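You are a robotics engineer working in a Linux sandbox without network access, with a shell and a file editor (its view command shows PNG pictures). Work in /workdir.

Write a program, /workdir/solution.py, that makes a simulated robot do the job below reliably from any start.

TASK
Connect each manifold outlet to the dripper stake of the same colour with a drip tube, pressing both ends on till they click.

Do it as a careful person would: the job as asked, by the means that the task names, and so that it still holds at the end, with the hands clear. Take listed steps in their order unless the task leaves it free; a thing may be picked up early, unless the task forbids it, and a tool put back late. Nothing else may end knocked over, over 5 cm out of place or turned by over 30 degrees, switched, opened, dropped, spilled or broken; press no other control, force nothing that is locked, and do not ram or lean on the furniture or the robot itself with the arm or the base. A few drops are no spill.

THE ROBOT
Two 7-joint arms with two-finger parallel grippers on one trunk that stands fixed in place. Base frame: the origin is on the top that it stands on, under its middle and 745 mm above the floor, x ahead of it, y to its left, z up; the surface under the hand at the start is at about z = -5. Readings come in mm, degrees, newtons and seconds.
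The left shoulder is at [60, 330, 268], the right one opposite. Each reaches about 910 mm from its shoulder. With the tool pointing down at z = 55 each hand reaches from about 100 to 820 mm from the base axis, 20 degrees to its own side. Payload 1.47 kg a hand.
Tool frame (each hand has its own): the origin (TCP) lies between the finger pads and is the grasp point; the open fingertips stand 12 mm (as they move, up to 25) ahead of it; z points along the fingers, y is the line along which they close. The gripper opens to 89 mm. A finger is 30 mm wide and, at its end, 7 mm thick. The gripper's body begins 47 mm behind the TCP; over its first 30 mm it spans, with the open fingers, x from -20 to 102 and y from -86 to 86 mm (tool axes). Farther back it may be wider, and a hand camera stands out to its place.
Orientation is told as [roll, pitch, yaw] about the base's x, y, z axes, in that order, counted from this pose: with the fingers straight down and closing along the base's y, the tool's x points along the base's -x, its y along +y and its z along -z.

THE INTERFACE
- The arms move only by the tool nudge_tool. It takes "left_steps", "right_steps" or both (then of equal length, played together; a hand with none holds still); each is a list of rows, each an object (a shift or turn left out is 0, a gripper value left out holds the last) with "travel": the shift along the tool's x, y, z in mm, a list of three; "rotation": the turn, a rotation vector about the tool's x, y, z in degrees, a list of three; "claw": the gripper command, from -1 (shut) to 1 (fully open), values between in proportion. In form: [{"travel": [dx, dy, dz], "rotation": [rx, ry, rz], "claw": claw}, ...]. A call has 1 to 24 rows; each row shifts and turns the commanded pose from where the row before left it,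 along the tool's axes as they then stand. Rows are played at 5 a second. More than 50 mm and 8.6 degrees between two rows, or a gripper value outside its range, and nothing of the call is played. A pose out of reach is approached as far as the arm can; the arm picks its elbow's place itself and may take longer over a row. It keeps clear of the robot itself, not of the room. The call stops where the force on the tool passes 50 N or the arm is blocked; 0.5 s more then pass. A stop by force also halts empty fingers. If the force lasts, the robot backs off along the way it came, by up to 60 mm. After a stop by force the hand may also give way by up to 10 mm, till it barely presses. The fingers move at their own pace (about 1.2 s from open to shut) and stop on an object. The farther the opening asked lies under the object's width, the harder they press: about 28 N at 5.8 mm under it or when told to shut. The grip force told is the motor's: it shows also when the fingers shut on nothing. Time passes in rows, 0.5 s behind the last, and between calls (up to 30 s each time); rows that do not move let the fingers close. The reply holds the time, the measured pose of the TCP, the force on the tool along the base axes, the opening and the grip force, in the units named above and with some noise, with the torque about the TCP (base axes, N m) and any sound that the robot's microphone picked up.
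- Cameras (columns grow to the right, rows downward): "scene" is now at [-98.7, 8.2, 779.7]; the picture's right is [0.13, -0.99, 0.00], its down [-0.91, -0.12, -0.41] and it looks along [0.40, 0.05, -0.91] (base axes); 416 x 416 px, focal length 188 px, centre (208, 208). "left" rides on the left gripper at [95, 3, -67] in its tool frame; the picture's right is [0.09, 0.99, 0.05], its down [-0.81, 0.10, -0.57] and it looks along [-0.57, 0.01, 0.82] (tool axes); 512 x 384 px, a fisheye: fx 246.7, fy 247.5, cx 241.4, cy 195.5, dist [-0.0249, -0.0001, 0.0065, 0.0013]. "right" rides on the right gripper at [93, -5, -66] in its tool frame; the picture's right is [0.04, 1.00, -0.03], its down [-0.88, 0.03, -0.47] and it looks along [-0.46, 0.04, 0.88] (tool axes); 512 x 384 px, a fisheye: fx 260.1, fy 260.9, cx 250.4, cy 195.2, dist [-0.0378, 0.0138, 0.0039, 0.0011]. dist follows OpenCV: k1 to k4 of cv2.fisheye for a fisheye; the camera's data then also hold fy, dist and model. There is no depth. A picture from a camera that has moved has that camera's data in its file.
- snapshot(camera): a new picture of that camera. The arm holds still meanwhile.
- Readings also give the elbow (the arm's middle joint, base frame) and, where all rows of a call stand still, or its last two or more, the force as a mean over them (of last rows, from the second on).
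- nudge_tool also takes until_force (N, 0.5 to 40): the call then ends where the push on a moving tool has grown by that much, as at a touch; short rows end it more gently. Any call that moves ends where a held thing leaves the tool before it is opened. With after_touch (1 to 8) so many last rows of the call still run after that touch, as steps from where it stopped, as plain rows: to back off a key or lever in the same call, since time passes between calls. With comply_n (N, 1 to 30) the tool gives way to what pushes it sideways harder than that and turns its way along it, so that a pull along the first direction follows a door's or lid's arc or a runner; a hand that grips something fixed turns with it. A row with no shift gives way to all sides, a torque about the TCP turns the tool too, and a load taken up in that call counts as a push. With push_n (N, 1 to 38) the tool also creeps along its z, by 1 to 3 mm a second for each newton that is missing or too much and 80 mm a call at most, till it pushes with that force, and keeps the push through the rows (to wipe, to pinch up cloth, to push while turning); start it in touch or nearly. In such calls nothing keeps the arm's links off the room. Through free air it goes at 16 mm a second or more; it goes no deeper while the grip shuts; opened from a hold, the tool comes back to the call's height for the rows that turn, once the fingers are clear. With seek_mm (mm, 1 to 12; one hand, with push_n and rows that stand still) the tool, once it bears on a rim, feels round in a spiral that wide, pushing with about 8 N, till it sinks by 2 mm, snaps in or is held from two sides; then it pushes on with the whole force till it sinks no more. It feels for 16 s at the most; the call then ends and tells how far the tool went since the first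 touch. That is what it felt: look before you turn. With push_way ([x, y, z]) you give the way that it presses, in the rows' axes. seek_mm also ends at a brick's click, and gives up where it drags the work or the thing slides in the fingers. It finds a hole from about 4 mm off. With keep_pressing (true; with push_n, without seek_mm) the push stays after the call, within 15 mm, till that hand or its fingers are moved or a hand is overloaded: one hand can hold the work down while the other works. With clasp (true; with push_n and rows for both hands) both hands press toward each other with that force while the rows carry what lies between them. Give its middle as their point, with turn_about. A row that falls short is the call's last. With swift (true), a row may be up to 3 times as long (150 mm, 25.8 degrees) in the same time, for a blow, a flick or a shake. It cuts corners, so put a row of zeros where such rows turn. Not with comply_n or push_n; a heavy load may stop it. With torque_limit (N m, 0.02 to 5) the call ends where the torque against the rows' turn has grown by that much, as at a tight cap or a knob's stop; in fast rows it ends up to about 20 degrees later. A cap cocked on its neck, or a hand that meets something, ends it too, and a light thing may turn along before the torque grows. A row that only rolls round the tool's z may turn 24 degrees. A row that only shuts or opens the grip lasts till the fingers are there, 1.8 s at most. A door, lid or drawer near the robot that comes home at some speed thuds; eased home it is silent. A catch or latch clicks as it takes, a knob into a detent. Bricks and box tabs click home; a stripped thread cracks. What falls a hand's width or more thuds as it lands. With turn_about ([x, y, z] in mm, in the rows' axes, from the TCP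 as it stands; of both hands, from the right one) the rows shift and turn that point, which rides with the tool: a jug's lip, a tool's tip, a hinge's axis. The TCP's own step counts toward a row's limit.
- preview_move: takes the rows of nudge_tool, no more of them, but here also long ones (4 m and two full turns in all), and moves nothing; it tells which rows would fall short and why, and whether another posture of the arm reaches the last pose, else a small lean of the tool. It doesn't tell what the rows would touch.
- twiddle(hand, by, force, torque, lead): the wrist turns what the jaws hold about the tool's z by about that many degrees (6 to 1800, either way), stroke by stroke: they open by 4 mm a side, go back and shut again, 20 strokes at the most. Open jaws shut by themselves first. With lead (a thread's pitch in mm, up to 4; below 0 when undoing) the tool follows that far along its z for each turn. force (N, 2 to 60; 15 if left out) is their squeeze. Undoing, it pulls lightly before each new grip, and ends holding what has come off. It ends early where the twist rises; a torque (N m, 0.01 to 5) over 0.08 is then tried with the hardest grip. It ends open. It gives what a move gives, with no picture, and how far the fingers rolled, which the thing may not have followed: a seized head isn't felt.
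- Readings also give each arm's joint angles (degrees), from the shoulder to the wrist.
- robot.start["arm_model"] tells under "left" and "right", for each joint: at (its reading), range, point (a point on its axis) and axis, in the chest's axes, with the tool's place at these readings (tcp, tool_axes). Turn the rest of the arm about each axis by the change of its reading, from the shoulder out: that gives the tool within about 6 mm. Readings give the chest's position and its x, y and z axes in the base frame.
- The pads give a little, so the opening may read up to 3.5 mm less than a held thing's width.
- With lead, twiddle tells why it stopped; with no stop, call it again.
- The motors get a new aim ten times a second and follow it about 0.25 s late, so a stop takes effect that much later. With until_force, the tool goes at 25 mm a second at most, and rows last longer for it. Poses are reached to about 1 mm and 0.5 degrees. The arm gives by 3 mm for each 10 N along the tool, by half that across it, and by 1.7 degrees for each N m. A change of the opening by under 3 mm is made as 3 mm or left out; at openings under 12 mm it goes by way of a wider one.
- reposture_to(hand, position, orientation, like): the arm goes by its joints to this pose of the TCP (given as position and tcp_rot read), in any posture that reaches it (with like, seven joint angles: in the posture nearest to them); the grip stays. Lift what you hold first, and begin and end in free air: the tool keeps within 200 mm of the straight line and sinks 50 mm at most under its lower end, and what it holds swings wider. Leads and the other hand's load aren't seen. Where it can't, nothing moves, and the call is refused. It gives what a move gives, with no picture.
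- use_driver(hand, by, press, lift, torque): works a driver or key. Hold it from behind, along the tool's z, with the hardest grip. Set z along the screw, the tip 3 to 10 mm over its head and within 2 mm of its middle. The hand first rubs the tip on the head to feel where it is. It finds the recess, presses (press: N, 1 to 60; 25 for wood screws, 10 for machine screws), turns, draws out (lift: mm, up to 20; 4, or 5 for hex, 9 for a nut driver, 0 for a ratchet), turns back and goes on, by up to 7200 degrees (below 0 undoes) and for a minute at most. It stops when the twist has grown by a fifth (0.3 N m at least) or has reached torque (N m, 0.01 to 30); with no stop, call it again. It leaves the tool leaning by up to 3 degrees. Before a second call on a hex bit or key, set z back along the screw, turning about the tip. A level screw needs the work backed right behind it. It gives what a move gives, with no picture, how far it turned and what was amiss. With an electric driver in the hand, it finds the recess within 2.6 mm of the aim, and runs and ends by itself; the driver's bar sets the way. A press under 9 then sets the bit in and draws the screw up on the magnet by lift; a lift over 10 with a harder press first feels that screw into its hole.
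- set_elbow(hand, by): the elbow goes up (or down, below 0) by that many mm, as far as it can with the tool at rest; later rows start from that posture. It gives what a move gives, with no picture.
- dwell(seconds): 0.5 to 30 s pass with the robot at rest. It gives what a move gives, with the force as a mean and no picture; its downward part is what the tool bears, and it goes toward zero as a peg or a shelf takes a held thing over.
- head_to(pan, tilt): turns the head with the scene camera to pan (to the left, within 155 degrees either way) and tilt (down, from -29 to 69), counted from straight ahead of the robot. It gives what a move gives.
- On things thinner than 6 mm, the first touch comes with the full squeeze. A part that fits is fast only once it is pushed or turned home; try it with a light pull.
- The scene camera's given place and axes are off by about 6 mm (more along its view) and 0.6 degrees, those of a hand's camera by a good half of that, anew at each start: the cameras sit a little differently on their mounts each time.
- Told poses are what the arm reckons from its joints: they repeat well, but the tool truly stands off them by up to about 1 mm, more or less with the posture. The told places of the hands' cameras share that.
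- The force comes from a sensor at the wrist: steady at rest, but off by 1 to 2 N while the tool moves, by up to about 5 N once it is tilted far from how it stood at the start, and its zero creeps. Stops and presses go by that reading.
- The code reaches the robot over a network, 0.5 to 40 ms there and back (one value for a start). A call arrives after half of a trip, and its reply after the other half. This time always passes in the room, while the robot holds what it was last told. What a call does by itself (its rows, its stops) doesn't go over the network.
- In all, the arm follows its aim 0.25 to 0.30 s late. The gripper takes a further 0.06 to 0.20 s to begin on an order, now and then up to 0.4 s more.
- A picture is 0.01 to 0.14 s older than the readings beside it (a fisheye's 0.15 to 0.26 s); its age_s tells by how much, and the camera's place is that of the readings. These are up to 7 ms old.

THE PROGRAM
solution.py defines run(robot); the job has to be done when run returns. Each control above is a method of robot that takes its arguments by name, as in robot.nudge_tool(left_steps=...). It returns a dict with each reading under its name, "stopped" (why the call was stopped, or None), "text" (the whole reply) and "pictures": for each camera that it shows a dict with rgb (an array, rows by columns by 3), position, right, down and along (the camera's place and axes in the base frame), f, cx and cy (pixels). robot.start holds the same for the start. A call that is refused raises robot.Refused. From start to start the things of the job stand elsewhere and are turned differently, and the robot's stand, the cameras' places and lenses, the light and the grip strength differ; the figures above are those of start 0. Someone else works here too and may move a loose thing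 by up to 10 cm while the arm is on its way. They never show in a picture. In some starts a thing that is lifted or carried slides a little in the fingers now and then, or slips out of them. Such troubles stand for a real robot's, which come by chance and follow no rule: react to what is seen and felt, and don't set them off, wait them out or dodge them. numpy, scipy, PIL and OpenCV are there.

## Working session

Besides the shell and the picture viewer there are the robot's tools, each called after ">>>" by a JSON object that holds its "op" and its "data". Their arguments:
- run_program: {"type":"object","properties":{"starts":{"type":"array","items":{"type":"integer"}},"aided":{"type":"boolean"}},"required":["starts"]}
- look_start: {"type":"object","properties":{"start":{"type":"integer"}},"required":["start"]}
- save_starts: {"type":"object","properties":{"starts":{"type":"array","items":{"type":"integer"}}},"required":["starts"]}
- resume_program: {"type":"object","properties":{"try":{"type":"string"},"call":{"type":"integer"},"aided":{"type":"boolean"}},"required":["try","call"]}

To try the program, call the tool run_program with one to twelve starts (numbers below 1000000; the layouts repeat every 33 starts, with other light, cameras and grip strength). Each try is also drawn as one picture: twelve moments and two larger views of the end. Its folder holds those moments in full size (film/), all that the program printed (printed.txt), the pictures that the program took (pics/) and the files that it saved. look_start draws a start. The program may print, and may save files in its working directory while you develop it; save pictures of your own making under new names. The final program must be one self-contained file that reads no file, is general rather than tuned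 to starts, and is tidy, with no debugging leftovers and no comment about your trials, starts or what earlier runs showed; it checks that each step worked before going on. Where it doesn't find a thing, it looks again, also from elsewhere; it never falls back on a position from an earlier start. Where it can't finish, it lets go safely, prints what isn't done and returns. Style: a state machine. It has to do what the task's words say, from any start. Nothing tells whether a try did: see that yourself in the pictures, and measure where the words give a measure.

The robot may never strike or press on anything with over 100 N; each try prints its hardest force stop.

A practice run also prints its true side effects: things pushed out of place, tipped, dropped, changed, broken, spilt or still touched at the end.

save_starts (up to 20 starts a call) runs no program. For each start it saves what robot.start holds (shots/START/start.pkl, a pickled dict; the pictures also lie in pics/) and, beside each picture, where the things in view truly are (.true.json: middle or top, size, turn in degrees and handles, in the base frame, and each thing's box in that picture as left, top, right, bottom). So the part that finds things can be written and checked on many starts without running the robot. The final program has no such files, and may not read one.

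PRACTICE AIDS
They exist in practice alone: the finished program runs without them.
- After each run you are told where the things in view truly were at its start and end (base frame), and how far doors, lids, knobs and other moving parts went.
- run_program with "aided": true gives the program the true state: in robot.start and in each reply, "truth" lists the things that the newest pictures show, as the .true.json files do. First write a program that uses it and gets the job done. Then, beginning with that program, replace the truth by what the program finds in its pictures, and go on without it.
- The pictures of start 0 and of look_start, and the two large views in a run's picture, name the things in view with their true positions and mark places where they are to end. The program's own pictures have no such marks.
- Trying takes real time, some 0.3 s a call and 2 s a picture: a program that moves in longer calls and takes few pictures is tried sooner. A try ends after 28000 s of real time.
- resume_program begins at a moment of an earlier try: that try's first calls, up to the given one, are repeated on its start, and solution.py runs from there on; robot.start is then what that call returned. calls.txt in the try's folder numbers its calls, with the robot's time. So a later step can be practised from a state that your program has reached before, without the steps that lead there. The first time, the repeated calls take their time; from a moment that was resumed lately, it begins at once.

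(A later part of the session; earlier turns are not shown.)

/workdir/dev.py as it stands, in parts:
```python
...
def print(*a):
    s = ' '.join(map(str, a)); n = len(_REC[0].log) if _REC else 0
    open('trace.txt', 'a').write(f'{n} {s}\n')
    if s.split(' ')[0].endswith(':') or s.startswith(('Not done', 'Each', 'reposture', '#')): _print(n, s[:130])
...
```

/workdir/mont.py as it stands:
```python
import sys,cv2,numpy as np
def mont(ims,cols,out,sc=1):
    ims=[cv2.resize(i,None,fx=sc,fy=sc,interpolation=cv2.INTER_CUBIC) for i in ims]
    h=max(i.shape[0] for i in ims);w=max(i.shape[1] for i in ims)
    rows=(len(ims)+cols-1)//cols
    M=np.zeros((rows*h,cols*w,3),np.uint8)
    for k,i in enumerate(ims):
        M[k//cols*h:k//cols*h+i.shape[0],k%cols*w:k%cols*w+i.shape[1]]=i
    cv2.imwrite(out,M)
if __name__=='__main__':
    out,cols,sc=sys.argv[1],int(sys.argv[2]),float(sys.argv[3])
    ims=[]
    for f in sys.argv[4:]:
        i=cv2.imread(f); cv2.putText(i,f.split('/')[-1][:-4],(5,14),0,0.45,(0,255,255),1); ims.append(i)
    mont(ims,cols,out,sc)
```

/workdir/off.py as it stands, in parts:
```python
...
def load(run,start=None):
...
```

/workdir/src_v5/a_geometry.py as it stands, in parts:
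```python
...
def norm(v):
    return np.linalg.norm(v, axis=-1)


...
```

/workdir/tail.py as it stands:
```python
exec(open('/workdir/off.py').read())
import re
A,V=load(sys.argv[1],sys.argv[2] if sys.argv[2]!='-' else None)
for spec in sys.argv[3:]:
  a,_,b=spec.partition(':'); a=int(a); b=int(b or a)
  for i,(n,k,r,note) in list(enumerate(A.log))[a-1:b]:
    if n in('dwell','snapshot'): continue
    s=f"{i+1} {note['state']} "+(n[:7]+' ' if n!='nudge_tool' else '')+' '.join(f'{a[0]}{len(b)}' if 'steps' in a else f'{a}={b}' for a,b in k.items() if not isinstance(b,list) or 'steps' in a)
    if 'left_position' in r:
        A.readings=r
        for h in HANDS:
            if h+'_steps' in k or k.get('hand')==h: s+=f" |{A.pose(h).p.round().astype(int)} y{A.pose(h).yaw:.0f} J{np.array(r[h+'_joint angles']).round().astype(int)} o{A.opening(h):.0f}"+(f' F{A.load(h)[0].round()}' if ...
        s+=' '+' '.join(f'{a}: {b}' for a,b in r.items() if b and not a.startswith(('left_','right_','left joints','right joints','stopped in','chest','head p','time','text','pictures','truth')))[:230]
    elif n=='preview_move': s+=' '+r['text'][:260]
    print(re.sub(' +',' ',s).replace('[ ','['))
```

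```bash
cd /workdir && cat > t40.py <<'E'
exec(open('/workdir/off.py').read())
A,V=load(34,48)
for i in (330,331): print(A.log[i][2]['text'][:900]); print()
E
python t40.py; grep -h " seat " runs/034_start48/trace.txt; grep -h " seat [lr]" runs/030_*/trace.txt runs/034_*/trace.txt | awk '{ $1="";$2=""; print }' | sort -k1,1n | awk 'NR%3==0' | cut -c1-50 | paste - - - 
```

```text
time: 440.5
left_position: [322.6, -69.3, 158.2]
left_tcp_rot: [0.0, -44.9, -63.5]
left_ft_force: [-0.2, -0.1, -0.7]
left_torque: [-0.04, -0.04, 0.03]
left_opening: 16.7
left_gripper_force: 28.4
left_joint angles: [39.3, -1.9, 23.7, 137.7, 133.5, 1.2, 46.7]
left_elbow: [75.8, 288.9, 562.0]
right_position: [196.2, -46.2, 97.1]
right_tcp_rot: [0.1, -45.0, 18.6]
right_ft_force: [-0.1, -0.1, 0.4]
right_torque: [-0.03, 0.04, -0.02]
right_opening: 16.7
right_gripper_force: 28.0
right_joint angles: [39.8, -29.6, 43.7, 171.5, -65.8, 21.8, -55.0]
right_elbow: [-49.1, -373.9, 542.0]
right joints allow a turn about the tool's z of: [40.0, -120.0]
chest position: [0.0, -0.1, 268.0]
chest axes: [[1.0, 0.0, 0.0], [0.0, 1.0, 0.0], [0.0, 0.0, 1.0]]
head pan, tilt: [-6.4, 66.1]
stopped in row 6 (right hand): the force on the tool changed by as much as was asked; the commanded pose now lies on the row's l

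time: 450.6
left_position: [322.7, -69.1, 158.2]
left_tcp_rot: [0.0, -44.9, -63.5]
left_ft_force: [0.1, 0.0, -0.5]
left_mean force: [-0.07, -0.13, -0.54]
left_torque: [-0.03, 0.0, 0.0]
left_opening: 16.7
left_gripper_force: 28.0
left_joint angles: [39.3, -1.9, 23.7, 137.7, 133.5, 1.3, 46.7]
left_elbow: [75.8, 288.9, 562.0]
right_position: [196.3, -45.8, 80.5]
right_tcp_rot: [0.0, -50.7, 19.2]
right_ft_force: [-0.6, -0.1, 1.1]
right_mean force: [-0.82, 1.14, 8.04]
right_torque: [-0.05, 0.04, -0.02]
right_opening: 16.4
right_gripper_force: 27.9
right_joint angles: [29.9, -25.8, 58.7, 169.5, -79.8, 25.5, -35.2]
right_elbow: [-51.9, -341.8, 543.8]
right joints allow a turn about the tool's z of: [30.0, -140.0]
the right tool went since the first touch: [0.1, 0.1, -15.4]
chest position: [0.0, -0.1, 268.0]
chest axes: [[1.0, 0.0001, 0.0], [-0.0001, 1.0, 0.0], [0.0, 0.0, 1.0]]
head pan, tilt: [

128 seat left 11.5 5.4 [-5.5 -5.1] 17 
191 seat left 10.9 6.1 [-2.5 -1.5] 14 
227 seat right 9.2 5.3 [-1.6 -1.5] 6 
332 seat right 10.3 -5.4 [-1.1  0.9] 10 snap
349 seat left 10.2 5.5 [-0.6  1.9] 17 
509 seat right 9.5 4.8 [0.3 2.4] 9 
534 seat left 10.1 5.5 [0.6 2.1] 8 
675 seat left 10.7 8.9 [ 0.4 -0.6] 7 
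707 seat right 11.3 6.4 [ 2.  -0.4] 10 
853 seat right 10.0 5.0 [ 1.9 -1.3] 14 
881 seat left 11.9 6.2 [-0.   0.3] 9 
  left 10.0 5.9 [ 0.4 -0.4] 11	  left 10.1 5.5 [0.6 2.1] 8	  left 10.2 5.5 [-0.6 1.9] 17
  left 10.3 5.7 [-0.9 0.3] 17	  left 10.4 6.0 [ 0.7 -0.9] 10	  left 10.5 4.5 [-3.9 2.3] 14
  left 10.5 6.5 [0.1 0.4] 12	  left 10.6 6.0 [0.8 0.9] 8	  left 10.7 6.3 [ 0.6 -0.6] 13
  left 10.7 8.9 [ 0.4 -0.6] 7	  left 10.8 7.0 [-0.8 0.3] 6	  left 10.9 7.0 [-2. -0.8] 13
  left 11.1 5.5 [ 1.5 -0.7] 12	  left 11.2 -4.4 [-4.3 -6.2] 8 snap	  left 11.2 6.6 [ 1.1 -6.1] 17
  left 11.3 7.2 [-0.5 1.6] 8	  left 11.5 5.6 [0.5 2.2] 6	  left 11.7 6.3 [-0.1 1.1] 6
  left 11.9 6.2 [-0. 0.3] 9	  left 12.2 6.2 [ 1.7 -0.1] 8	  left 12.6 6.6 [1. 0.8] 10
  left 12.8 6.6 [2.5 2.1] 12	  left 13.8 7.0 [4. 0.1] 8	  left 7.2 7.2 [-2.1 0.6] 0
  left 7.8 5.0 [-1.4 1.6] 8	  left 8.2 5.8 [-0.7 -0.1] 6	  left 8.5 5.0 [-2. -2.6] 10
  left 8.7 3.7 [ 1.1 -1.1] 8	  left 8.9 5.8 [0. 2.2] 6	  left 9.0 5.6 [ 0.1 -1.3] 8
  left 9.2 2.1 [1.9 0.5] 11	  left 9.3 5.5 [-1.2 0.3] 10	  left 9.5 5.0 [-0.3 -1.4] 9
  left 9.7 5.3 [-0.6 -0.4] 10	  left 9.8 5.7 [-0.3 -0.7] 6	  left 9.9 5.7 [-1. -0.7] 8
  right 10.0 5.0 [ 1.9 -1.3] 14	  right 10.3 -5.4 [-1.1 0.9] 10 snap	  right 10.4 4.7 [-4.1 -2.5] 6
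  right 10.5 6.1 [1.7 0.8] 5	  right 10.6 5.4 [-1.7 -1. ] 11	  right 10.6 6.8 [-1.7 -1.3] 8
  right 10.8 5.3 [ 1.4 -0.8] 11	  right 10.8 7.6 [-0.1 -0.9] 7	  right 11.0 6.5 [-0.9 0.1] 6
  right 11.3 6.4 [ 2. -0.4] 10	  right 11.6 5.3 [ 2.8 -2.2] 13	  right 11.7 6.2 [0.7 0.5] 9
  right 11.9 7.2 [-0.5 0.4] 11	  right 12.0 7.4 [1.7 0.4] 10	  right 12.1 7.6 [ 0.4 -1.3] 10
  right 12.3 7.3 [ 0.6 -0.5] 9	  right 12.7 7.0 [0.6 0.2] 6	  right 12.9 6.5 [-3.5 -0.8] 8
  right 13.0 8.1 [0.7 1.2] 11	  right 13.6 7.7 [ 1.1 -3. ] 12	  right 14.4 7.4 [-5.4 2.3] 7
  right 17.7 17.7 [-0.1 0.3] 13	  right 6.7 6.7 [2.7 0.2] 0	  right 7.5 4.2 [ 0.2 -1.5] 10
  right 7.6 4.9 [-1.1 1. ] 8	  right 8.0 5.3 [-1.2 -0.7] 6	  right 8.4 6.6 [-2.2 0.3] 3
  right 8.7 5.6 [-0. 0.3] 8	  right 9.0 3.9 [-0.8 0.3] 10	  right 9.1 5.2 [ 0.6 -1.4] 11
  right 9.2 5.2 [-2.4 -1.4] 12	  right 9.2 5.4 [ 2.4 -1.6] 17	  right 9.3 5.6 [-0.7 0.3] 8
  right 9.4 6.2 [-2.2 -0.3] 9	  right 9.6 3.9 [0.4 0.2] 17	  right 9.6 6.7 [-0.9 1. ] 9
  right 9.8 5.5 [ 1.7 -2.3] 17	  right 9.9 5.9 [0.1 0.9] 8	
```

```bash
cd /workdir && python tail.py 30 41 256:262 645:651 | cut -c1-330; python - <<'E'
import pickle
s,l=pickle.load(open('/workdir/runs/034_start48/log.pkl','rb'))
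print([j['range'] for j in s['arm_model']['right']['joints']] if 'joints' in s['arm_model']['right'] else s['arm_model']['right'])
E
grep -h "press " runs/034_start48/trace.txt | cut -c1-420
```

```text
256 seat l1 |[313 52 142] y96 J[-91 33 132 166 60 8 76] o17 
257 seat l1 |[313 52 141] y96 J[-92 32 132 165 60 8 76] o17 
258 seat l9 until_force=4.0 |[314 52 134] y96 J[-88 32 128 165 62 7 73] o17 stopped: stopped in row 6 (left hand): the force on the tool changed by as much as was asked; the commanded pose now lies on the row's line, as far along as the tool got
259 seat l2 push_n=10.0 seek_mm=3.0 |[314 49 116] y95 J[-72 39 112 161 82 -1 47] o16 F[-0. 1. 3.] stopped: stopped in row 2 (left hand): the force on the tool passed its limit at 58 N (the readings are from after the stop); the commanded pose is now the measured one the left tool went since the first touch: [0.3, -2.3, -14.9] 
260 press l1 |[314 49 116] y95 J[-72 39 113 161 82 0 47] o16 F[2. -5. -9.] stops so far: 1, the hardest at 58 N
261 press l1 |[314 49 116] y95 J[-72 38 113 161 82 0 48] o16 F[-4. 11. 10.] stops so far: 1, the hardest at 58 N
262 press l1 |[314 49 118] y95 J[-73 38 114 162 81 0 48] o16 F[5. -11. -17.] stops so far: 1, the hardest at 58 N
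645 seat l2 |[182 24 99] y158 J[31 -32 56 170 -58 16 -60] o17 stops so far: 1, the hardest at 58 N
646 seat l1 |[183 24 99] y158 J[32 -32 55 170 -58 17 -61] o17 stops so far: 1, the hardest at 58 N
647 seat l9 until_force=4.0 |[182 23 92] y158 J[26 -33 60 170 -60 14 -58] o17 F[1. -4. -1.] stopped: stopped in row 6 (left hand): the force on the tool changed by as much as was asked; the commanded pose now lies on the row's line, as far along as the tool got stops so far: 1, the hardest at 58 N
648 seat l2 push_n=10.0 seek_mm=3.0 |[184 19 77] y160 J[20 -22 68 163 -58 26 -58] o17 stopped: stopped in row 2 (left hand): the force on the tool passed its limit at 56 N (the readings are from after the stop); the commanded pose is now the measured one the left tool went since the first touch: [1.7, -3.7, -12.9] 
649 press l1 |[184 19 77] y159 J[20 -23 69 163 -59 26 -57] o17 F[-1. -2. -3.] stops so far: 2, the hardest at 58 N
{'at': [64.18, -30.87, -39.07, 131.57, -19.63, 74.27, -145.16], 'range': [[-175.0, 175.0], [-116.0, 118.0], [-175.0, 175.0], [-3.0, 181.0], [-175.0, 175.0], [-95.0, 178.0], [-175.0, 175.0]], 'point': [[60.0, -330.0, 0.0], [60.0, -330.0, 0.0], [-5.5, -465.3, 251.5], [39.5, -448.3, 272.4], [341.2, -270.0, 249.7], [341.2, -270.0, 249.7], [403.6, -226.5, 152.7]], 'axis': [[0.0, 0.0, 1.0], [-0.9002, 0.4355, 0.0], [-0.2235, -0.4619, 0.8583], [-0.4634, 0.8251, 0.3234], [0.7899, 0.55, -0.2714], [-0.5714, 0.8207, 0.0001], [-0.0002, -0.0001, -1.0]], 'slides': [False, False, False, False, False, False, False], 'tcp': [403.5, -226.6, 2.9], 'tool_axes': [[-1.0, 0.0, 0.0002], [0.0, 1.0, -0.0001], [-0.0002, -0.0001, -1.0]]}
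221 press left 6/6.2/-0 10/5.9/1 14/5.9/2 18/5.6/3 23/5.3/3 26/4.3/3 31/4.3/4 28/1.0/4 snap 26/0.9/3 22/0.9/3 21/0.9/3 17/0.8/3 14/0.8/3 12/0.8/2 9/0.8/3 6/0.7/1 3/0.7/2 0/0.7/2 -4/0.8/3 2/0.9/4 7/0.9/3 13/0.8/5 17/0.8/4 22/0.8/4 19/0.5/2 16/0.5/2 13/0.5/2 10/0.5/2 7/0.5/2 5/0.6/3
247 press right 9/5.3/0 16/4.9/0 20/4.1/1 18/0.4/1 snap 10/0.4/0 6/0.5/2 3/0.5/2 0/0.5/2 -1/0.5/2 -5/0.5/2 4/0.5/2 15/0.3/3 21/0.0/3 22/0.0/3 28/-0.1/3 19/-0.1/3 16/0.0/5 10/-0.0/3 11/-0.1/5 3/-0.1/2
341 press right snap -5/-5.4/6 10/-5.4/6 19/-5.4/6 26/-5.4/5 29/-5.4/6 23/-5.4/6 19/-5.4/5 12/-5.3/7 4/-5.4/5
374 press left 8/5.5/-1 11/5.5/-2 19/5.5/-2 22/5.1/-1 24/4.7/-1 20/0.2/-1 snap 19/0.1/-1 17/0.1/-1 13/0.2/-1 8/0.1/-1 6/0.2/-1 2/0.2/-1 -1/0.1/-1 1/0.2/-1 -5/0.2/-2 1/0.2/-2 6/0.2/-2 10/0.2/-2 16/0.1/-1 21/0.1/-2 18/0.1/-2 13/0.1/-2 12/0.1/-2 9/0.0/-2 5/0.0/-2
527 press right 9/4.8/2 15/4.1/2 15/2.1/3 snap 9/2.0/2 2/1.9/2 -0/1.9/2 0/2.0/2 -3/1.9/2 7/1.9/2 15/1.4/3 22/0.8/3 23/0.8/2 32/0.5/3 20/0.5/3 17/0.5/3 10/0.5/3 7/0.5/3 3/0.7/1
554 press left 5/5.6/2 11/5.5/3 18/5.3/3 15/1.9/3 snap 10/1.3/3 7/1.2/3 4/1.1/3 2/1.2/3 -2/1.2/4 4/1.1/4 11/1.1/5 16/0.9/2 21/0.8/3 25/0.3/1 20/0.2/-0 17/0.4/-0 16/0.4/1 11/0.5/-1 7/0.5/0 5/0.5/-0
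699 press left 7/8.9/2 9/6.9/2 15/6.4/2 20/5.5/3 25/4.9/3 20/0.8/3 snap 16/0.6/2 14/0.6/2 10/0.6/1 6/0.6/1 3/0.6/1 -2/0.6/1 4/0.5/2 11/0.6/2 17/0.5/2 25/0.3/0 25/0.3/1 19/0.3/-1 18/0.3/1 14/0.3/-1 10/0.2/0 6/0.2/0 6/0.1/0 4/0.1/0
730 press right 10/6.3/4 16/6.1/4 22/5.1/4 26/4.8/4 22/1.0/4 snap 17/1.0/3 11/0.9/3 9/0.9/3 4/0.9/3 -1/1.0/3 1/0.9/3 -3/0.8/3 8/0.8/3 14/0.8/3 22/0.7/3 24/0.8/2 27/0.7/4 20/0.4/1 14/0.4/2 9/0.5/2 9/0.4/2 6/0.4/2 3/0.4/2
873 press right 12/5.0/3 20/4.9/4 18/2.6/3 25/0.8/3 snap 19/0.8/2 11/0.7/2 2/0.7/2 1/0.6/1 0/0.7/1 -4/0.7/1 9/0.6/1 18/0.7/1 27/0.6/2 22/0.4/-0 26/0.3/-0 23/0.4/-0 17/0.4/-0 9/0.4/-0 7/0.4/-0 5/0.3/-0
905 press left 8/6.2/0 12/6.2/1 18/5.9/1 22/5.2/1 19/1.6/1 snap 16/1.3/3 13/1.1/3 8/1.1/3 5/1.2/3 2/1.2/3 -0/1.2/3 -4/1.2/3 5/1.1/4 8/1.1/4 16/1.0/5 24/1.0/5 24/1.0/5 18/1.0/5 16/0.9/4 11/1.0/4 8/1.0/5 6/1.0/5 6/1.1/5 4/1.1/5
```

```bash
cd /workdir && ls runs | awk -F_ '{print $1}' | uniq -c | tail -12 | paste - - - - ; cat > t41.py <<'E'
import pickle,glob,sys,numpy as np
np.set_printoptions(precision=0,suppress=True,linewidth=200)
rows=[];P=[]
for d in sorted(glob.glob('runs/0[23]*')):
    if int(d[5:8])<24: continue
    try: s,l=pickle.load(open(d+'/log.pkl','rb'))
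    except Exception: continue
    prev=s
    for i,(n,k,r,note) in enumerate(l):
        if 'left_position' not in r: continue
        if n=='nudge_tool':
            h='left' if 'left_steps' in k else 'right'
            a,b=np.array(prev[h+'_joint angles']),np.array(r[h+'_joint angles'])
            if 'seek_mm' in k: rows.append((np.abs(b-a).max(),a[3],a[5],d[5:],i+1,(r['stopped'] or '')[60:85],r.get('heard'),r['time']-prev['time']))
            elif note and note['state']=='press': P.append((np.abs(b-a).max(),a[3],a[5],d[5:],i+1,np.linalg.norm(r[h+'_ft_force']),r['stopped'],r['time']-prev['time']))
        prev=r
print(len(rows),len(P))
for r in sorted(rows,key=lambda r:-r[0])[:22]: print(*[round(x,1) if isinstance(x,float) else x for x in r])
print('snapped or stopped:')
for r in rows:
    if r[5] or r[6]: print(*[round(x,1) if isinstance(x,float) else x for x in r])
print(np.histogram([r[1] for r in rows],[0,100,120,140,150,160,165,170,181]))
for r in sorted(P,key=lambda r:-r[5])[:5]: print(*[round(x,1) if isinstance(x,float) else x for x in r])
print([p for p in P if p[6]])
E
python t41.py
```

```text
      6 023	      4 024	      6 025	      8 026
     11 027	      6 028	      6 029	     12 030
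      1 031	      1 032	      1 033	     10 034
516 6201
32.0 167.0 65.3 030_start43 284 s held from two sides; th None 12.6
31.2 169.6 9.9 027_start14 580 s held from two sides; th None 10.3
30.9 167.0 17.8 027_start14 572  held from two sides; the None 11.8
29.0 134.4 8.9 030_start43 914  held from two sides; the None 16.1
27.6 141.7 22.9 024_start2 245  held from two sides; the None 7.6
26.9 167.1 17.8 034_start47 701  held from two sides; the None 8.2
26.5 164.9 6.6 030_start41 259 ts limit at 58 N (the rea snap 9.4
24.7 141.6 65.4 024_start2 248  None 17.8
23.8 114.1 2.4 026_start11 272 s held from two sides; th None 8.8
23.7 168.0 37.3 027_start18 268 s held from two sides; th None 6.9
22.5 124.9 4.5 027_start3 141  held from two sides; the None 14.4
22.2 148.9 28.9 030_start37 141  None 17.1
22.0 114.1 -0.4 026_start16 148  held from two sides; the None 12.0
21.1 130.3 21.3 034_start48 128  None 17.1
19.9 114.2 0.8 025_start16 138  held from two sides; the None 7.7
19.8 171.5 21.8 034_start48 332 its limit at 111 N (the r snap 10.1
18.9 143.6 13.0 030_start45 140  held from two sides; the None 8.3
17.8 119.3 1.6 030_start43 766  held from two sides; the None 12.5
17.4 126.1 7.4 034_start83 612  held from two sides; the None 8.3
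17.3 135.9 9.9 030_start40 677  None 17.3
15.8 140.4 70.0 027_start3 271 the other arm); the comma None 5.4
15.7 132.0 2.0 034_start51 480  held from two sides; the None 13.9
snapped or stopped:
4.3 136.0 4.4 024_start2 214  held from two sides; the None 6.4
4.7 140.8 72.0 024_start2 217 s held from two sides; th None 8.3
27.6 141.7 22.9 024_start2 245  held from two sides; the None 7.6
1.8 160.3 44.5 025_start0 123  held from two sides; the None 7.9
2.2 134.2 65.8 025_start0 126 s held from two sides; th None 7.1
5.9 166.1 49.8 025_start0 229  held from two sides; the None 9.6
2.3 134.1 54.6 025_start0 232 s held from two sides; th None 9.8
1.9 166.9 57.7 025_start0 331  held from two sides; the None 6.1
3.1 138.3 39.5 025_start0 335 s held from two sides; th None 6.9
3.1 138.3 61.6 025_start0 431  held from two sides; the None 9.1
4.7 165.6 11.2 025_start0 560  held from two sides; the None 8.9
4.0 166.4 34.7 025_start0 565 s held from two sides; th None 9.2
5.5 162.2 54.1 025_start13 122  held from two sides; the None 7.3
2.1 173.1 45.8 025_start13 229  held from two sides; the None 3.1
15.3 131.5 4.2 025_start13 232 s held from two sides; th None 13.5
2.4 163.4 35.8 025_start13 348  held from two sides; the None 6.7
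1.5 162.9 29.9 025_start13 464  held from two sides; the None 8.0
13.7 146.4 10.5 025_start13 467 s held from two sides; th None 15.3
2.4 164.6 37.9 025_start13 1224  held from two sides; the None 8.1
6.9 159.3 9.8 025_start13 1229 s held from two sides; th None 9.1
19.9 114.2 0.8 025_start16 138  held from two sides; the None 7.7
4.3 171.9 62.9 025_start16 141 s held from two sides; th None 8.0
2.5 127.4 11.0 025_start16 247  held from two sides; the None 8.1
2.9 160.9 67.0 025_start16 250 s held from two sides; th None 11.0
5.9 130.1 22.9 025_start16 374  held from two sides; the None 10.2
1.6 165.8 61.7 025_start16 377 s held from two sides; th None 9.6
2.0 139.1 16.8 025_start16 515  held from two sides; the None 9.5
2.6 164.3 34.2 025_start16 518 s held from two sides; th None 6.3
8.0 149.4 21.0 025_start16 696  held from two sides; the None 10.7
2.2 173.2 50.7 025_start16 699 s held from two sides; th None 5.3
1.6 153.1 25.4 025_start2 123  held from two sides; the None 11.7
1.9 166.9 32.1 025_start2 126 s held from two sides; th None 6.1
1.1 163.3 36.1 025_start2 227  held from two sides; the None 9.1
1.4 137.0 36.9 025_start2 230 s held from two sides; th None 10.4
8.4 167.2 49.4 025_start2 382  held from two sides; the None 14.2
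1.5 139.0 15.0 025_start2 385 s held from two sides; th None 9.1
5.0 134.2 52.3 025_start2 512 s held from two sides; th None 10.4
6.4 160.9 33.3 025_start2 630  held from two sides; the None 8.5
0.9 169.5 33.9 025_start2 633 s held from two sides; th None 6.2
10.9 144.3 12.9 025_start5 176  held from two sides; the None 16.1
2.7 147.7 35.4 025_start5 179 s held from two sides; th None 7.9
1.9 156.0 27.5 025_start5 276  held from two sides; the None 10.0
3.9 135.5 47.4 025_start5 279 s held from two sides; th None 6.6
6.0 164.6 24.8 025_start5 411  held from two sides; the None 10.2
2.2 153.7 55.6 025_start5 416 s held from two sides; th None 8.9
6.0 135.4 19.7 025_start5 578  held from two sides; the None 13.4
0.7 161.4 33.7 025_start5 581 s held from two sides; th None 6.9
3.7 178.9 70.9 026_start10 171 s held from two sides; th None 6.2
1.1 85.4 3.3 026_start10 184  held from two sides; the None 7.4
2.2 172.0 65.3 026_start10 326 s held from two sides; th None 5.9
2.5 104.6 -6.0 026_start10 340  held from two sides; the None 9.5
4.8 168.7 57.6 026_start10 462 s held from two sides; th None 6.2
13.5 122.8 -11.2 026_start10 472  held from two sides; the None 6.2
3.9 168.4 54.1 026_start10 608 s held from two sides; th None 9.6
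1.1 120.2 3.9 026_start10 624  held from two sides; the None 9.2
3.3 173.8 83.1 026_start10 761 s held from two sides; th None 8.7
2.9 134.1 8.8 026_start10 776  held from two sides; the None 9.2
2.9 171.5 58.7 026_start11 118  held from two sides; the None 5.6
8.7 113.4 -11.3 026_start11 132 s held from two sides; th None 11.4
2.1 174.1 60.6 026_start11 257  held from two sides; the None 4.4
23.8 114.1 2.4 026_start11 272 s held from two sides; th None 8.8
1.8 122.7 18.5 026_start11 432 s held from two sides; th None 11.3
3.3 166.4 45.2 026_start11 562  held from two sides; the None 8.9
3.2 175.1 48.7 026_start11 683  held from two sides; the None 6.2
12.1 139.4 7.2 026_start11 696 s held from two sides; th None 11.7
1.3 125.0 31.9 026_start13 123 s held from two sides; th None 7.3
11.7 166.9 26.8 026_start13 135  held from two sides; the None 10.4
5.3 173.1 45.7 026_start13 234  held from two sides; the None 11.7
8.6 130.8 3.6 026_start13 246 s held from two sides; th None 15.2
3.0 162.7 30.2 026_start13 344  held from two sides; the None 7.7
4.3 146.8 10.8 026_start13 354 s held from two sides; th None 11.7
3.3 134.9 29.4 026_start13 451 s held from two sides; th None 10.2
1.2 158.7 61.0 026_start13 462  held from two sides; the None 9.4
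1.4 163.8 41.3 026_start13 720  held from two sides; the None 5.9
10.6 161.0 18.4 026_start13 730 s held from two sides; th None 10.7
2.4 171.5 63.8 026_start16 134 s held from two sides; th None 9.3
22.0 114.1 -0.4 026_start16 148  held from two sides; the None 12.0
2.5 165.4 39.2 026_start16 249 s held from two sides; th None 9.8
14.4 127.7 11.3 026_start16 263  held from two sides; the None 8.0
2.5 164.4 33.0 026_start16 362 s held from two sides; th None 8.1
10.7 139.3 16.7 026_start16 378  held from two sides; the None 8.8
7.0 131.6 28.9 026_start16 489  held from two sides; the None 13.5
1.4 165.8 62.3 026_start16 501 s held from two sides; th None 4.4
2.6 173.4 49.3 026_start16 666 s held from two sides; th None 8.6
15.4 149.7 23.1 026_start16 677  held from two sides; the None 14.6
1.7 159.3 34.1 026_start19 123 s held from two sides; th None 8.9
5.2 146.6 53.6 026_start19 233 s held from two sides; th None 10.2
1.0 144.4 17.7 026_start19 243  held from two sides; the None 5.9
7.9 127.1 27.5 026_start19 338  held from two sides; the None 9.2
9.1 168.6 22.3 026_start19 351 s held from two sides; th None 7.5
1.5 141.7 -4.7 026_start19 445  held from two sides; the None 8.7
1.0 163.5 52.0 026_start19 462 s held from two sides; th None 6.7
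2.5 167.8 39.3 026_start19 557 s held from two sides; th None 8.5
6.7 154.7 25.3 026_start19 568  held from two sides; the None 9.2
2.4 147.8 15.9 026_start4 121 s held from two sides; th None 13.8
6.5 149.1 28.9 026_start4 134  held from two sides; the None 7.9
1.8 143.2 40.5 026_start4 337 s held from two sides; th None 5.9
2.1 158.0 54.1 026_start4 351  held from two sides; the None 8.9
1.9 148.7 9.6 026_start4 447  held from two sides; the None 7.0
1.9 157.9 28.2 026_start4 460 s held from two sides; th None 8.1
1.2 158.7 4.9 026_start4 558  held from two sides; the None 4.0
6.2 165.6 46.2 026_start4 571 s held from two sides; th None 7.2
7.2 135.4 19.7 026_start5 122  held from two sides; the None 13.0
2.3 161.1 53.6 026_start5 134 s held from two sides; th None 8.9
2.8 147.4 35.7 026_start5 233 s held from two sides; th None 7.5
10.0 144.7 16.2 026_start5 244  held from two sides; the None 8.8
6.5 138.8 33.7 026_start5 374 s held from two sides; th None 12.6
10.6 156.0 22.3 026_start5 384  held from two sides; the None 7.6
1.6 158.9 28.0 026_start5 529 s held from two sides; th None 6.7
1.1 164.6 31.8 026_start5 539  held from two sides; the None 8.5
3.7 145.5 16.6 026_start5 1361  held from two sides; the None 8.5
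1.5 163.7 48.0 026_start5 1375 s held from two sides; th None 6.9
8.2 121.6 16.3 026_start6 124 s held from two sides; th None 10.9
1.5 174.4 50.9 026_start6 234  held from two sides; the None 6.3
4.2 131.5 7.8 026_start6 246 s held from two sides; th None 5.2
1.7 133.6 28.7 026_start6 347 s held from two sides; th None 9.9
1.7 160.2 66.0 026_start6 358  held from two sides; the None 8.3
4.0 165.4 30.9 026_start6 468  held from two sides; the None 8.3
10.8 144.1 10.2 026_start6 482 s held from two sides; th None 14.0
1.6 156.6 12.8 026_start6 674 s held from two sides; th None 8.6
7.5 151.5 -27.0 027_start1 136  held from two sides; the None 16.4
12.6 161.3 22.0 027_start1 233 s held from two sides; th None 8.6
12.3 148.2 8.3 027_start1 247  held from two sides; the None 16.1
6.9 126.2 36.2 027_start1 342  held from two sides; the None 9.6
5.0 153.8 55.4 027_start1 357 s held from two sides; th None 6.5
5.8 129.8 55.4 027_start1 452  held from two sides; the None 9.5
7.4 149.9 61.2 027_start1 467 s held from two sides; th None 14.2
2.8 172.4 34.6 027_start1 573 s held from two sides; th None 6.7
2.6 168.8 4.2 027_start1 583  held from two sides; the None 11.3
8.2 163.6 10.5 027_start12 125 s held from two sides; th None 6.9
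2.1 143.5 12.6 027_start12 135  held from two sides; the None 9.4
1.9 137.4 60.5 027_start12 234 s held from two sides; th None 12.3
5.0 156.4 22.0 027_start12 248  held from two sides; the None 6.1
1.2 167.4 31.5 027_start12 346 s held from two sides; th None 8.2
4.1 164.8 33.0 027_start12 360  held from two sides; the None 11.4
1.4 142.8 0.1 027_start12 458  held from two sides; the None 7.4
7.5 164.1 43.6 027_start12 468 s held from two sides; th None 13.3
1.4 142.2 19.8 027_start12 659  held from two sides; the None 6.9
1.9 165.4 51.9 027_start12 671 s held from two sides; th None 8.0
6.9 128.9 34.5 027_start14 122 s held from two sides; th None 10.6
0.7 171.0 38.1 027_start14 255  held from two sides; the None 6.7
5.8 134.9 2.8 027_start14 270 s held from two sides; th None 8.2
4.6 137.8 30.6 027_start14 366 s held from two sides; th None 7.0
1.2 156.2 33.1 027_start14 377  held from two sides; the None 6.6
1.8 160.0 21.8 027_start14 473  held from two sides; the None 7.0
11.6 168.1 -27.7 027_start14 485 s held from two sides; th snap 7.5
30.9 167.0 17.8 027_start14 572  held from two sides; the None 11.8
31.2 169.6 9.9 027_start14 580 s held from two sides; th None 10.3
6.7 166.6 35.5 027_start14 696 s held from two sides; th None 8.7
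5.4 131.3 22.3 027_start15 128  held from two sides; the None 10.6
2.3 130.7 22.1 027_start15 132  held from two sides; the None 11.7
3.4 166.6 56.7 027_start15 144 s held from two sides; th None 5.4
4.5 171.2 22.6 027_start15 241 s held from two sides; th None 14.9
9.1 137.0 2.9 027_start15 260  held from two sides; the None 6.6
12.6 161.3 28.2 027_start15 396 s held from two sides; th snap 13.5
3.6 154.1 11.3 027_start15 402  held from two sides; the None 6.2
2.0 138.1 17.8 027_start15 521  held from two sides; the None 10.3
2.5 163.9 61.9 027_start15 533 s held from two sides; th None 7.2
1.8 171.8 37.4 027_start15 686 s held from two sides; th None 5.4
8.5 171.4 9.5 027_start15 702  held from two sides; the None 14.7
6.4 117.1 27.7 027_start17 241  held from two sides; the None 10.6
6.2 164.1 57.9 027_start17 274 s held from two sides; th None 11.1
0.7 123.9 11.5 027_start17 410  held from two sides; the None 9.5
3.2 158.9 61.0 027_start17 424 s held from two sides; th None 8.1
1.1 169.8 46.0 027_start17 522 s held from two sides; th None 3.1
2.4 124.8 4.3 027_start17 535  held from two sides; the None 7.2
5.5 171.4 59.0 027_start18 140 s held from two sides; th None 12.9
15.2 119.3 0.2 027_start18 154  held from two sides; the None 8.6
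1.5 143.0 -16.6 027_start18 256  held from two sides; the None 8.8
23.7 168.0 37.3 027_start18 268 s held from two sides; th None 6.9
1.4 164.4 40.7 027_start18 394 s held from two sides; th None 8.5
1.7 132.5 3.0 027_start18 406  held from two sides; the None 7.4
1.5 163.8 31.3 027_start18 536 s held from two sides; th None 9.9
11.8 148.8 8.6 027_start18 547  held from two sides; the None 11.6
8.0 173.2 47.5 027_start18 682 s held from two sides; th None 9.5
3.6 163.2 35.7 027_start18 699  held from two sides; the None 9.8
5.4 172.4 55.9 027_start3 125 s held from two sides; th None 8.6
22.5 124.9 4.5 027_start3 141  held from two sides; the None 14.4
6.3 164.2 35.8 027_start3 241 s held from two sides; th None 7.4
6.2 164.1 36.1 027_start3 256 s held from two sides; th None 7.4
15.8 140.4 70.0 027_start3 271 the other arm); the comma None 5.4
1.7 152.3 56.9 027_start3 288 s held from two sides; th None 9.6
4.6 140.9 68.8 027_start3 306 s held from two sides; th None 10.4
3.2 152.5 56.3 027_start3 322 s held from two sides; th None 9.7
1.8 163.5 40.0 027_start3 338 s held from two sides; th None 8.6
2.9 163.9 38.9 027_start3 361 s held from two sides; th None 10.1
0.9 140.8 69.3 027_start3 390 s held from two sides; th None 9.7
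5.2 141.3 68.7 027_start3 396 s held from two sides; th None 12.5
4.5 135.1 20.2 027_start5 125  held from two sides; the None 10.9
2.5 149.2 30.4 027_start5 274 s held from two sides; th None 7.8
5.1 133.4 63.5 027_start5 384 s held from two sides; th None 11.6
4.1 159.2 27.4 027_start5 541 s held from two sides; th None 9.9
2.7 164.5 31.9 027_start5 552  held from two sides; the None 10.4
1.7 145.4 16.7 027_start5 681  held from two sides; the None 8.2
2.3 163.7 50.0 027_start5 692 s held from two sides; th None 8.9
2.0 132.9 6.1 027_start7 135  held from two sides; the None 5.8
6.6 162.3 26.0 027_start7 232 s held from two sides; th None 8.1
7.7 146.5 9.6 027_start7 242  held from two sides; the None 10.1
4.5 158.0 49.1 027_start7 363 s held from two sides; th None 7.6
2.1 154.3 56.9 027_start7 669 s held from two sides; th None 8.6
1.3 165.8 36.0 027_start7 784 s held from two sides; th None 5.5
1.6 160.9 33.1 027_start7 802  held from two sides; the None 9.8
1.5 136.2 63.8 027_start8 127 s held from two sides; th None 9.2
9.3 153.9 29.1 027_start8 143  held from two sides; the None 8.3
1.6 137.2 57.4 027_start8 234 s held from two sides; th None 9.4
< truncated lines 233-294 >
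... th None 9.2
4.9 138.2 8.8 029_start50 514  held from two sides; the None 6.5
4.5 169.4 51.1 029_start50 701 s held from two sides; th None 6.3
4.4 158.7 37.9 029_start52 178 s held from two sides; th None 11.6
1.1 132.3 12.0 029_start52 196  held from two sides; the None 9.1
1.8 150.1 36.0 029_start52 355 s held from two sides; th None 8.7
10.2 144.4 17.7 029_start52 368  held from two sides; the None 12.6
7.8 127.9 32.1 029_start52 526  held from two sides; the None 9.6
3.6 165.0 42.8 029_start52 539 s held from two sides; th None 6.1
1.9 137.5 -1.3 029_start52 693  held from two sides; the None 14.3
1.4 163.0 54.6 029_start52 711 s held from two sides; th None 9.2
6.3 167.8 39.7 029_start52 806 s held from two sides; th None 13.2
9.1 168.0 38.9 029_start52 1030 s held from two sides; th None 11.0
6.4 154.4 22.0 029_start52 1054  held from two sides; the None 8.9
4.6 138.5 28.6 030_start33 123 s held from two sides; th None 10.2
2.1 160.3 43.9 030_start33 134  held from two sides; the None 11.4
4.0 138.7 60.3 030_start33 230  held from two sides; the None 7.8
1.7 157.7 25.1 030_start33 246 s held from two sides; th None 9.0
1.6 141.9 1.4 030_start33 340 s held from two sides; th None 10.9
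2.3 166.1 58.2 030_start33 354  held from two sides; the None 6.2
6.5 138.3 39.2 030_start33 447 s held from two sides; th None 11.0
4.9 166.8 59.6 030_start33 461  held from two sides; the None 8.8
7.0 165.4 11.8 030_start33 587  held from two sides; the None 11.8
4.9 166.1 43.7 030_start33 600 s held from two sides; th None 8.9
1.8 164.5 32.3 030_start34 128 s held from two sides; th None 7.6
3.5 133.1 4.1 030_start34 151  held from two sides; the None 2.8
8.8 161.6 21.1 030_start34 247 s held from two sides; th None 11.7
11.4 148.0 8.1 030_start34 261  held from two sides; the None 9.7
6.5 125.8 36.5 030_start34 360  held from two sides; the None 11.8
1.3 153.6 56.8 030_start34 377 s held from two sides; th None 7.2
0.7 129.6 55.1 030_start34 470  held from two sides; the None 7.8
1.3 149.3 63.2 030_start34 488 s held from two sides; th None 7.8
2.8 165.9 33.3 030_start34 586 s held from two sides; th None 10.7
2.9 172.5 36.9 030_start34 667 s held from two sides; th None 8.5
5.7 162.4 49.9 030_start34 752 s held from two sides; th None 8.4
2.8 160.6 22.9 030_start34 768  held from two sides; the None 9.9
2.5 167.0 31.6 030_start35 126 s held from two sides; th None 5.4
4.7 153.6 31.5 030_start35 144  held from two sides; the snap 16.3
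1.7 137.6 34.9 030_start35 234 s held from two sides; th None 8.5
5.2 163.2 35.0 030_start35 248  held from two sides; the None 7.5
2.4 139.5 13.9 030_start35 372 s held from two sides; th None 8.6
5.7 167.1 51.1 030_start35 389  held from two sides; the None 7.2
2.3 132.6 60.2 030_start35 518 s held from two sides; th None 11.9
1.3 170.7 56.7 030_start35 542  held from two sides; the None 6.5
1.7 166.4 13.8 030_start35 638  held from two sides; the None 9.1
3.4 165.0 57.1 030_start35 654 s held from two sides; th None 5.7
4.1 147.5 15.8 030_start37 126 s held from two sides; th None 12.6
5.7 130.4 56.2 030_start37 245 s held from two sides; th None 11.5
1.6 155.7 44.0 030_start37 261  held from two sides; the None 12.8
1.1 143.0 41.6 030_start37 363 s held from two sides; th None 7.0
4.0 159.1 41.8 030_start37 377  held from two sides; the None 10.8
3.0 148.2 10.1 030_start37 492  held from two sides; the None 7.4
8.2 158.0 30.1 030_start37 508 s held from two sides; th None 7.9
1.3 158.7 5.1 030_start37 605  held from two sides; the None 4.5
5.6 165.6 46.1 030_start37 624 s held from two sides; th None 8.3
1.3 165.5 10.6 030_start38 217  held from two sides; the None 6.7
5.5 154.7 42.4 030_start38 232 s held from two sides; th None 8.2
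3.6 138.9 33.1 030_start38 398 s held from two sides; th None 7.8
7.4 156.0 24.0 030_start38 416  held from two sides; the None 7.7
3.6 157.6 31.8 030_start38 528 s held from two sides; th None 9.6
1.5 164.3 40.2 030_start38 543  held from two sides; the None 10.6
3.8 128.8 56.1 030_start38 830  held from two sides; the None 9.4
2.8 161.2 38.7 030_start38 849 s held from two sides; th None 9.7
3.1 145.6 16.9 030_start38 1080  held from two sides; the None 8.5
4.8 163.7 48.8 030_start38 1095 s held from two sides; th None 7.4
2.9 121.4 15.5 030_start39 125 s held from two sides; th None 11.4
1.5 165.5 49.1 030_start39 144  held from two sides; the None 6.7
1.9 174.7 50.4 030_start39 241  held from two sides; the None 5.4
9.9 132.4 11.0 030_start39 260 s held from two sides; th None 11.2
3.0 133.3 29.4 030_start39 358 s held from two sides; th None 11.2
1.5 160.2 65.6 030_start39 376  held from two sides; the None 6.1
5.8 165.1 31.8 030_start39 488  held from two sides; the None 7.4
4.3 143.9 10.5 030_start39 505 s held from two sides; th None 8.1
3.3 166.4 39.7 030_start39 637  held from two sides; the None 6.0
7.0 155.3 6.2 030_start39 655 s held from two sides; th None 3.3
6.7 164.3 37.4 030_start40 200 s held from two sides; th None 8.5
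4.6 162.3 27.3 030_start40 333 s held from two sides; th None 15.2
0.9 161.0 -32.4 030_start40 350  held from two sides; the None 9.9
3.1 125.3 35.7 030_start40 526  held from two sides; the None 9.7
3.8 158.1 51.6 030_start40 545 s held from two sides; th None 7.6
2.6 175.1 28.4 030_start40 795 s held from two sides; th None 6.2
2.5 160.6 33.2 030_start40 817  held from two sides; the None 6.7
2.8 136.0 63.5 030_start41 129 s held from two sides; th None 8.7
3.9 153.7 29.0 030_start41 145  held from two sides; the None 9.6
2.1 137.1 56.5 030_start41 240 s held from two sides; th None 8.7
26.5 164.9 6.6 030_start41 259 ts limit at 58 N (the rea snap 9.4
13.6 133.8 15.8 030_start41 380 s held from two sides; th None 10.7
1.4 164.7 53.4 030_start41 394  held from two sides; the None 9.7
2.8 141.0 34.7 030_start41 497 s held from two sides; th None 6.3
1.2 162.4 64.8 030_start41 513  held from two sides; the None 10.3
12.2 169.5 13.7 030_start41 648 ts limit at 56 N (the rea snap 8.2
5.5 165.6 50.6 030_start41 657 s held from two sides; th None 9.8
2.1 171.7 64.9 030_start43 157 s held from two sides; th None 5.1
1.0 105.2 -6.7 030_start43 174  held from two sides; the None 7.1
32.0 167.0 65.3 030_start43 284 s held from two sides; th None 12.6
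15.4 112.2 -18.7 030_start43 300  held from two sides; the None 9.3
1.7 154.4 59.5 030_start43 629 s held from two sides; th None 8.3
1.2 168.4 53.5 030_start43 748 s held from two sides; th None 6.4
17.8 119.3 1.6 030_start43 766  held from two sides; the None 12.5
29.0 134.4 8.9 030_start43 914  held from two sides; the None 16.1
2.4 171.5 58.6 030_start44 120  held from two sides; the None 5.9
1.4 113.3 -11.2 030_start44 140 s held from two sides; th None 8.0
2.8 174.5 60.1 030_start44 241  held from two sides; the None 5.6
7.5 129.4 -18.3 030_start44 260 s held from two sides; th None 11.9
1.6 123.4 23.0 030_start44 360 s held from two sides; th None 8.8
1.2 150.2 70.3 030_start44 376  held from two sides; the None 6.5
2.8 166.4 45.3 030_start44 511  held from two sides; the None 7.4
2.7 175.1 48.7 030_start44 673  held from two sides; the None 7.8
3.0 163.6 10.7 030_start45 125 s held from two sides; th None 7.3
18.9 143.6 13.0 030_start45 140  held from two sides; the None 8.3
4.8 136.5 64.5 030_start45 236 s held from two sides; th None 12.0
8.0 156.2 21.3 030_start45 251  held from two sides; the None 7.4
4.0 143.0 -0.4 030_start45 351  held from two sides; the None 12.6
1.6 164.1 43.6 030_start45 370 s held from two sides; th None 9.4
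2.7 167.7 29.8 030_start45 469 s held from two sides; th None 5.5
3.6 164.4 33.7 030_start45 483  held from two sides; the None 9.7
1.6 142.3 19.5 030_start45 580  held from two sides; the None 12.4
2.4 164.6 64.6 030_start45 596 s held from two sides; th None 10.6
13.2 125.2 33.4 030_start46 124 s held from two sides; th None 13.6
1.6 173.4 45.9 030_start46 237  held from two sides; the None 5.6
7.7 131.0 4.5 030_start46 259 s held from two sides; th None 10.3
3.0 134.8 29.4 030_start46 350 s held from two sides; th None 11.8
3.5 162.9 29.2 030_start46 472  held from two sides; the None 10.5
8.9 145.2 8.0 030_start46 486 s held from two sides; th None 10.8
1.5 166.4 30.3 033_start46 297  held from two sides; the None 6.1
2.6 160.6 15.2 033_start46 322 s held from two sides; th None 9.2
7.2 128.8 34.3 034_start47 126 s held from two sides; th None 9.8
2.5 154.0 59.3 034_start47 156  held from two sides; the None 6.5
1.7 171.5 37.4 034_start47 284  held from two sides; the None 6.2
7.6 134.8 3.4 034_start47 313 s held from two sides; th None 10.2
3.4 137.7 30.2 034_start47 425 s held from two sides; th None 9.5
4.4 153.0 47.6 034_start47 449  held from two sides; the None 7.8
1.6 160.0 19.1 034_start47 556  held from two sides; the None 8.1
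6.3 168.1 -29.7 034_start47 582 s held from two sides; th None 7.0
26.9 167.1 17.8 034_start47 701  held from two sides; the None 8.2
6.0 169.4 11.3 034_start47 724 s held from two sides; th None 3.1
4.1 128.9 15.5 034_start48 191  held from two sides; the None 13.6
1.4 162.8 64.4 034_start48 227 s held from two sides; th None 5.8
19.8 171.5 21.8 034_start48 332 its limit at 111 N (the r snap 10.1
8.6 136.1 2.5 034_start48 349  held from two sides; the None 16.9
4.8 161.6 25.2 034_start48 509 s held from two sides; th None 9.1
2.4 152.9 8.3 034_start48 534  held from two sides; the None 8.5
2.7 142.2 8.5 034_start48 675  held from two sides; the None 6.6
5.5 163.5 61.3 034_start48 707 s held from two sides; th None 9.7
10.5 172.1 36.6 034_start48 853 s held from two sides; th None 14.0
4.2 166.6 42.3 034_start48 881  held from two sides; the None 8.6
6.0 171.6 63.1 034_start49 139 s held from two sides; th None 7.8
0.7 115.1 3.0 034_start49 161  held from two sides; the None 9.1
1.2 126.1 9.9 034_start49 284  held from two sides; the None 14.4
1.9 169.4 56.7 034_start49 314 s held from two sides; th None 5.2
10.3 165.1 40.9 034_start49 425 s held from two sides; th None 10.7
3.3 127.4 9.3 034_start49 448  held from two sides; the None 10.0
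6.8 164.1 36.9 034_start49 562 s held from two sides; th None 6.9
1.9 139.4 16.5 034_start49 589  held from two sides; the None 7.4
9.6 173.6 49.2 034_start49 761 s held from two sides; th None 12.6
7.0 149.4 20.7 034_start49 791  held from two sides; the None 7.7
4.2 171.8 57.9 034_start51 137 s held from two sides; th None 10.7
13.7 118.7 -0.3 034_start51 161  held from two sides; the None 11.2
1.7 136.7 35.3 034_start51 292  held from two sides; the None 11.5
2.2 162.3 65.2 034_start51 324 s held from two sides; th None 4.7
8.8 166.8 31.6 034_start51 455 s held from two sides; th None 10.0
15.7 132.0 2.0 034_start51 480  held from two sides; the None 13.9
2.1 163.8 33.1 034_start51 627 s held from two sides; th None 6.7
11.6 164.3 -31.0 034_start51 655  held from two sides; the None 13.6
3.3 175.3 38.6 034_start51 800 s held from two sides; th None 5.6
4.7 163.7 36.0 034_start51 824  held from two sides; the None 10.5
1.4 172.0 55.2 034_start69 124 s held from two sides; th None 5.8
5.6 125.4 4.1 034_start69 151  held from two sides; the None 6.1
6.1 165.1 29.7 034_start69 326 s held from two sides; th None 9.8
3.2 140.4 16.2 034_start69 348  held from two sides; the None 13.8
7.9 151.5 20.4 034_start69 579  held from two sides; the None 9.3
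2.0 160.6 65.8 034_start69 714 s held from two sides; th None 6.3
5.6 161.9 18.7 034_start69 742  held from two sides; the None 5.6
2.9 137.7 20.6 034_start69 988  held from two sides; the None 6.3
2.5 169.9 63.4 034_start69 1018 s held from two sides; th None 5.7
5.9 135.4 20.3 034_start71 127  held from two sides; the None 7.7
5.3 161.0 53.8 034_start71 155 s held from two sides; th None 7.6
1.6 145.5 16.7 034_start71 293  held from two sides; the None 6.3
0.9 164.0 43.4 034_start71 324 s held from two sides; th None 8.9
1.2 149.4 30.3 034_start71 479 s held from two sides; th None 6.7
11.2 144.7 15.5 034_start71 506  held from two sides; the None 10.6
6.6 156.4 27.2 034_start71 662  held from two sides; the None 9.4
1.2 158.6 28.8 034_start71 862 s held from two sides; th None 6.0
8.9 164.5 27.5 034_start71 886  held from two sides; the None 8.6
4.0 165.8 24.0 034_start75 122 s held from two sides; th None 8.8
0.8 134.3 4.8 034_start75 147  held from two sides; the None 6.4
2.0 160.7 28.6 034_start75 280 s held from two sides; th None 11.2
1.2 161.3 -29.0 034_start75 310  held from two sides; the None 6.1
2.4 127.7 32.8 034_start75 421  held from two sides; the None 10.6
1.1 165.7 20.8 034_start75 454 s held from two sides; th None 8.0
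4.9 156.5 60.0 034_start75 624 s held from two sides; th None 9.0
1.5 171.1 39.3 034_start75 826 s held from two sides; th None 6.1
7.3 161.3 36.1 034_start75 852  held from two sides; the None 12.9
1.9 125.1 31.7 034_start79 123 s held from two sides; th None 7.9
1.3 173.3 46.1 034_start79 263  held from two sides; the None 5.8
14.9 131.0 4.0 034_start79 285 s held from two sides; th None 7.6
2.0 134.9 29.9 034_start79 402 s held from two sides; th None 17.1
1.5 158.9 60.5 034_start79 429  held from two sides; the None 7.9
9.6 163.2 28.2 034_start79 536  held from two sides; the None 11.1
11.7 145.5 7.9 034_start79 561 s held from two sides; th None 12.4
6.8 166.2 30.5 034_start79 775  held from two sides; the None 7.3
11.8 161.4 21.2 034_start79 795 s held from two sides; th None 12.6
0.6 117.6 31.4 034_start83 251  held from two sides; the None 10.3
1.2 164.8 52.2 034_start83 284 s held from two sides; th None 5.2
0.6 125.8 17.1 034_start83 429  held from two sides; the None 8.4
1.8 158.6 62.7 034_start83 461 s held from two sides; th None 8.1
1.6 171.0 42.6 034_start83 588 s held from two sides; th None 6.4
17.4 126.1 7.4 034_start83 612  held from two sides; the None 8.3
4.9 163.4 32.8 034_start83 748 s held from two sides; th None 8.0
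8.8 138.2 9.6 034_start83 771  held from two sides; the None 9.9
6.1 169.6 51.2 034_start83 1683 s held from two sides; th None 9.2
4.2 169.7 51.1 034_start83 1687 s held from two sides; th None 8.1
1.3 132.3 11.0 034_start85 145  held from two sides; the None 9.1
2.2 147.0 52.7 034_start85 260 s held from two sides; th None 8.9
7.3 144.1 17.3 034_start85 286  held from two sides; the None 8.2
13.2 127.2 27.9 034_start85 397  held from two sides; the None 14.1
2.2 163.9 59.1 034_start85 429 s held from two sides; th None 5.3
5.8 141.5 -3.3 034_start85 536  held from two sides; the None 10.0
1.2 163.2 52.7 034_start85 565 s held from two sides; th None 6.6
2.2 167.8 38.8 034_start85 676 s held from two sides; th None 8.9
7.1 154.5 24.5 034_start85 703  held from two sides; the None 10.3
(array([  2,  15, 127,  65,  66, 113,  76,  52]), array([  0, 100, 120, 140, 150, 160, 165, 170, 181]))
0.3 154.3 -31.2 027_start14 612 44.5 None 0.8
0.8 154.8 -30.5 027_start14 611 40.3 None 0.8
0.5 155.6 -28.9 027_start14 602 39.8 None 0.7
0.5 154.5 -31.0 027_start14 610 39.8 None 0.8
0.1 169.5 2.7 034_start47 730 39.4 None 0.7
[]
```

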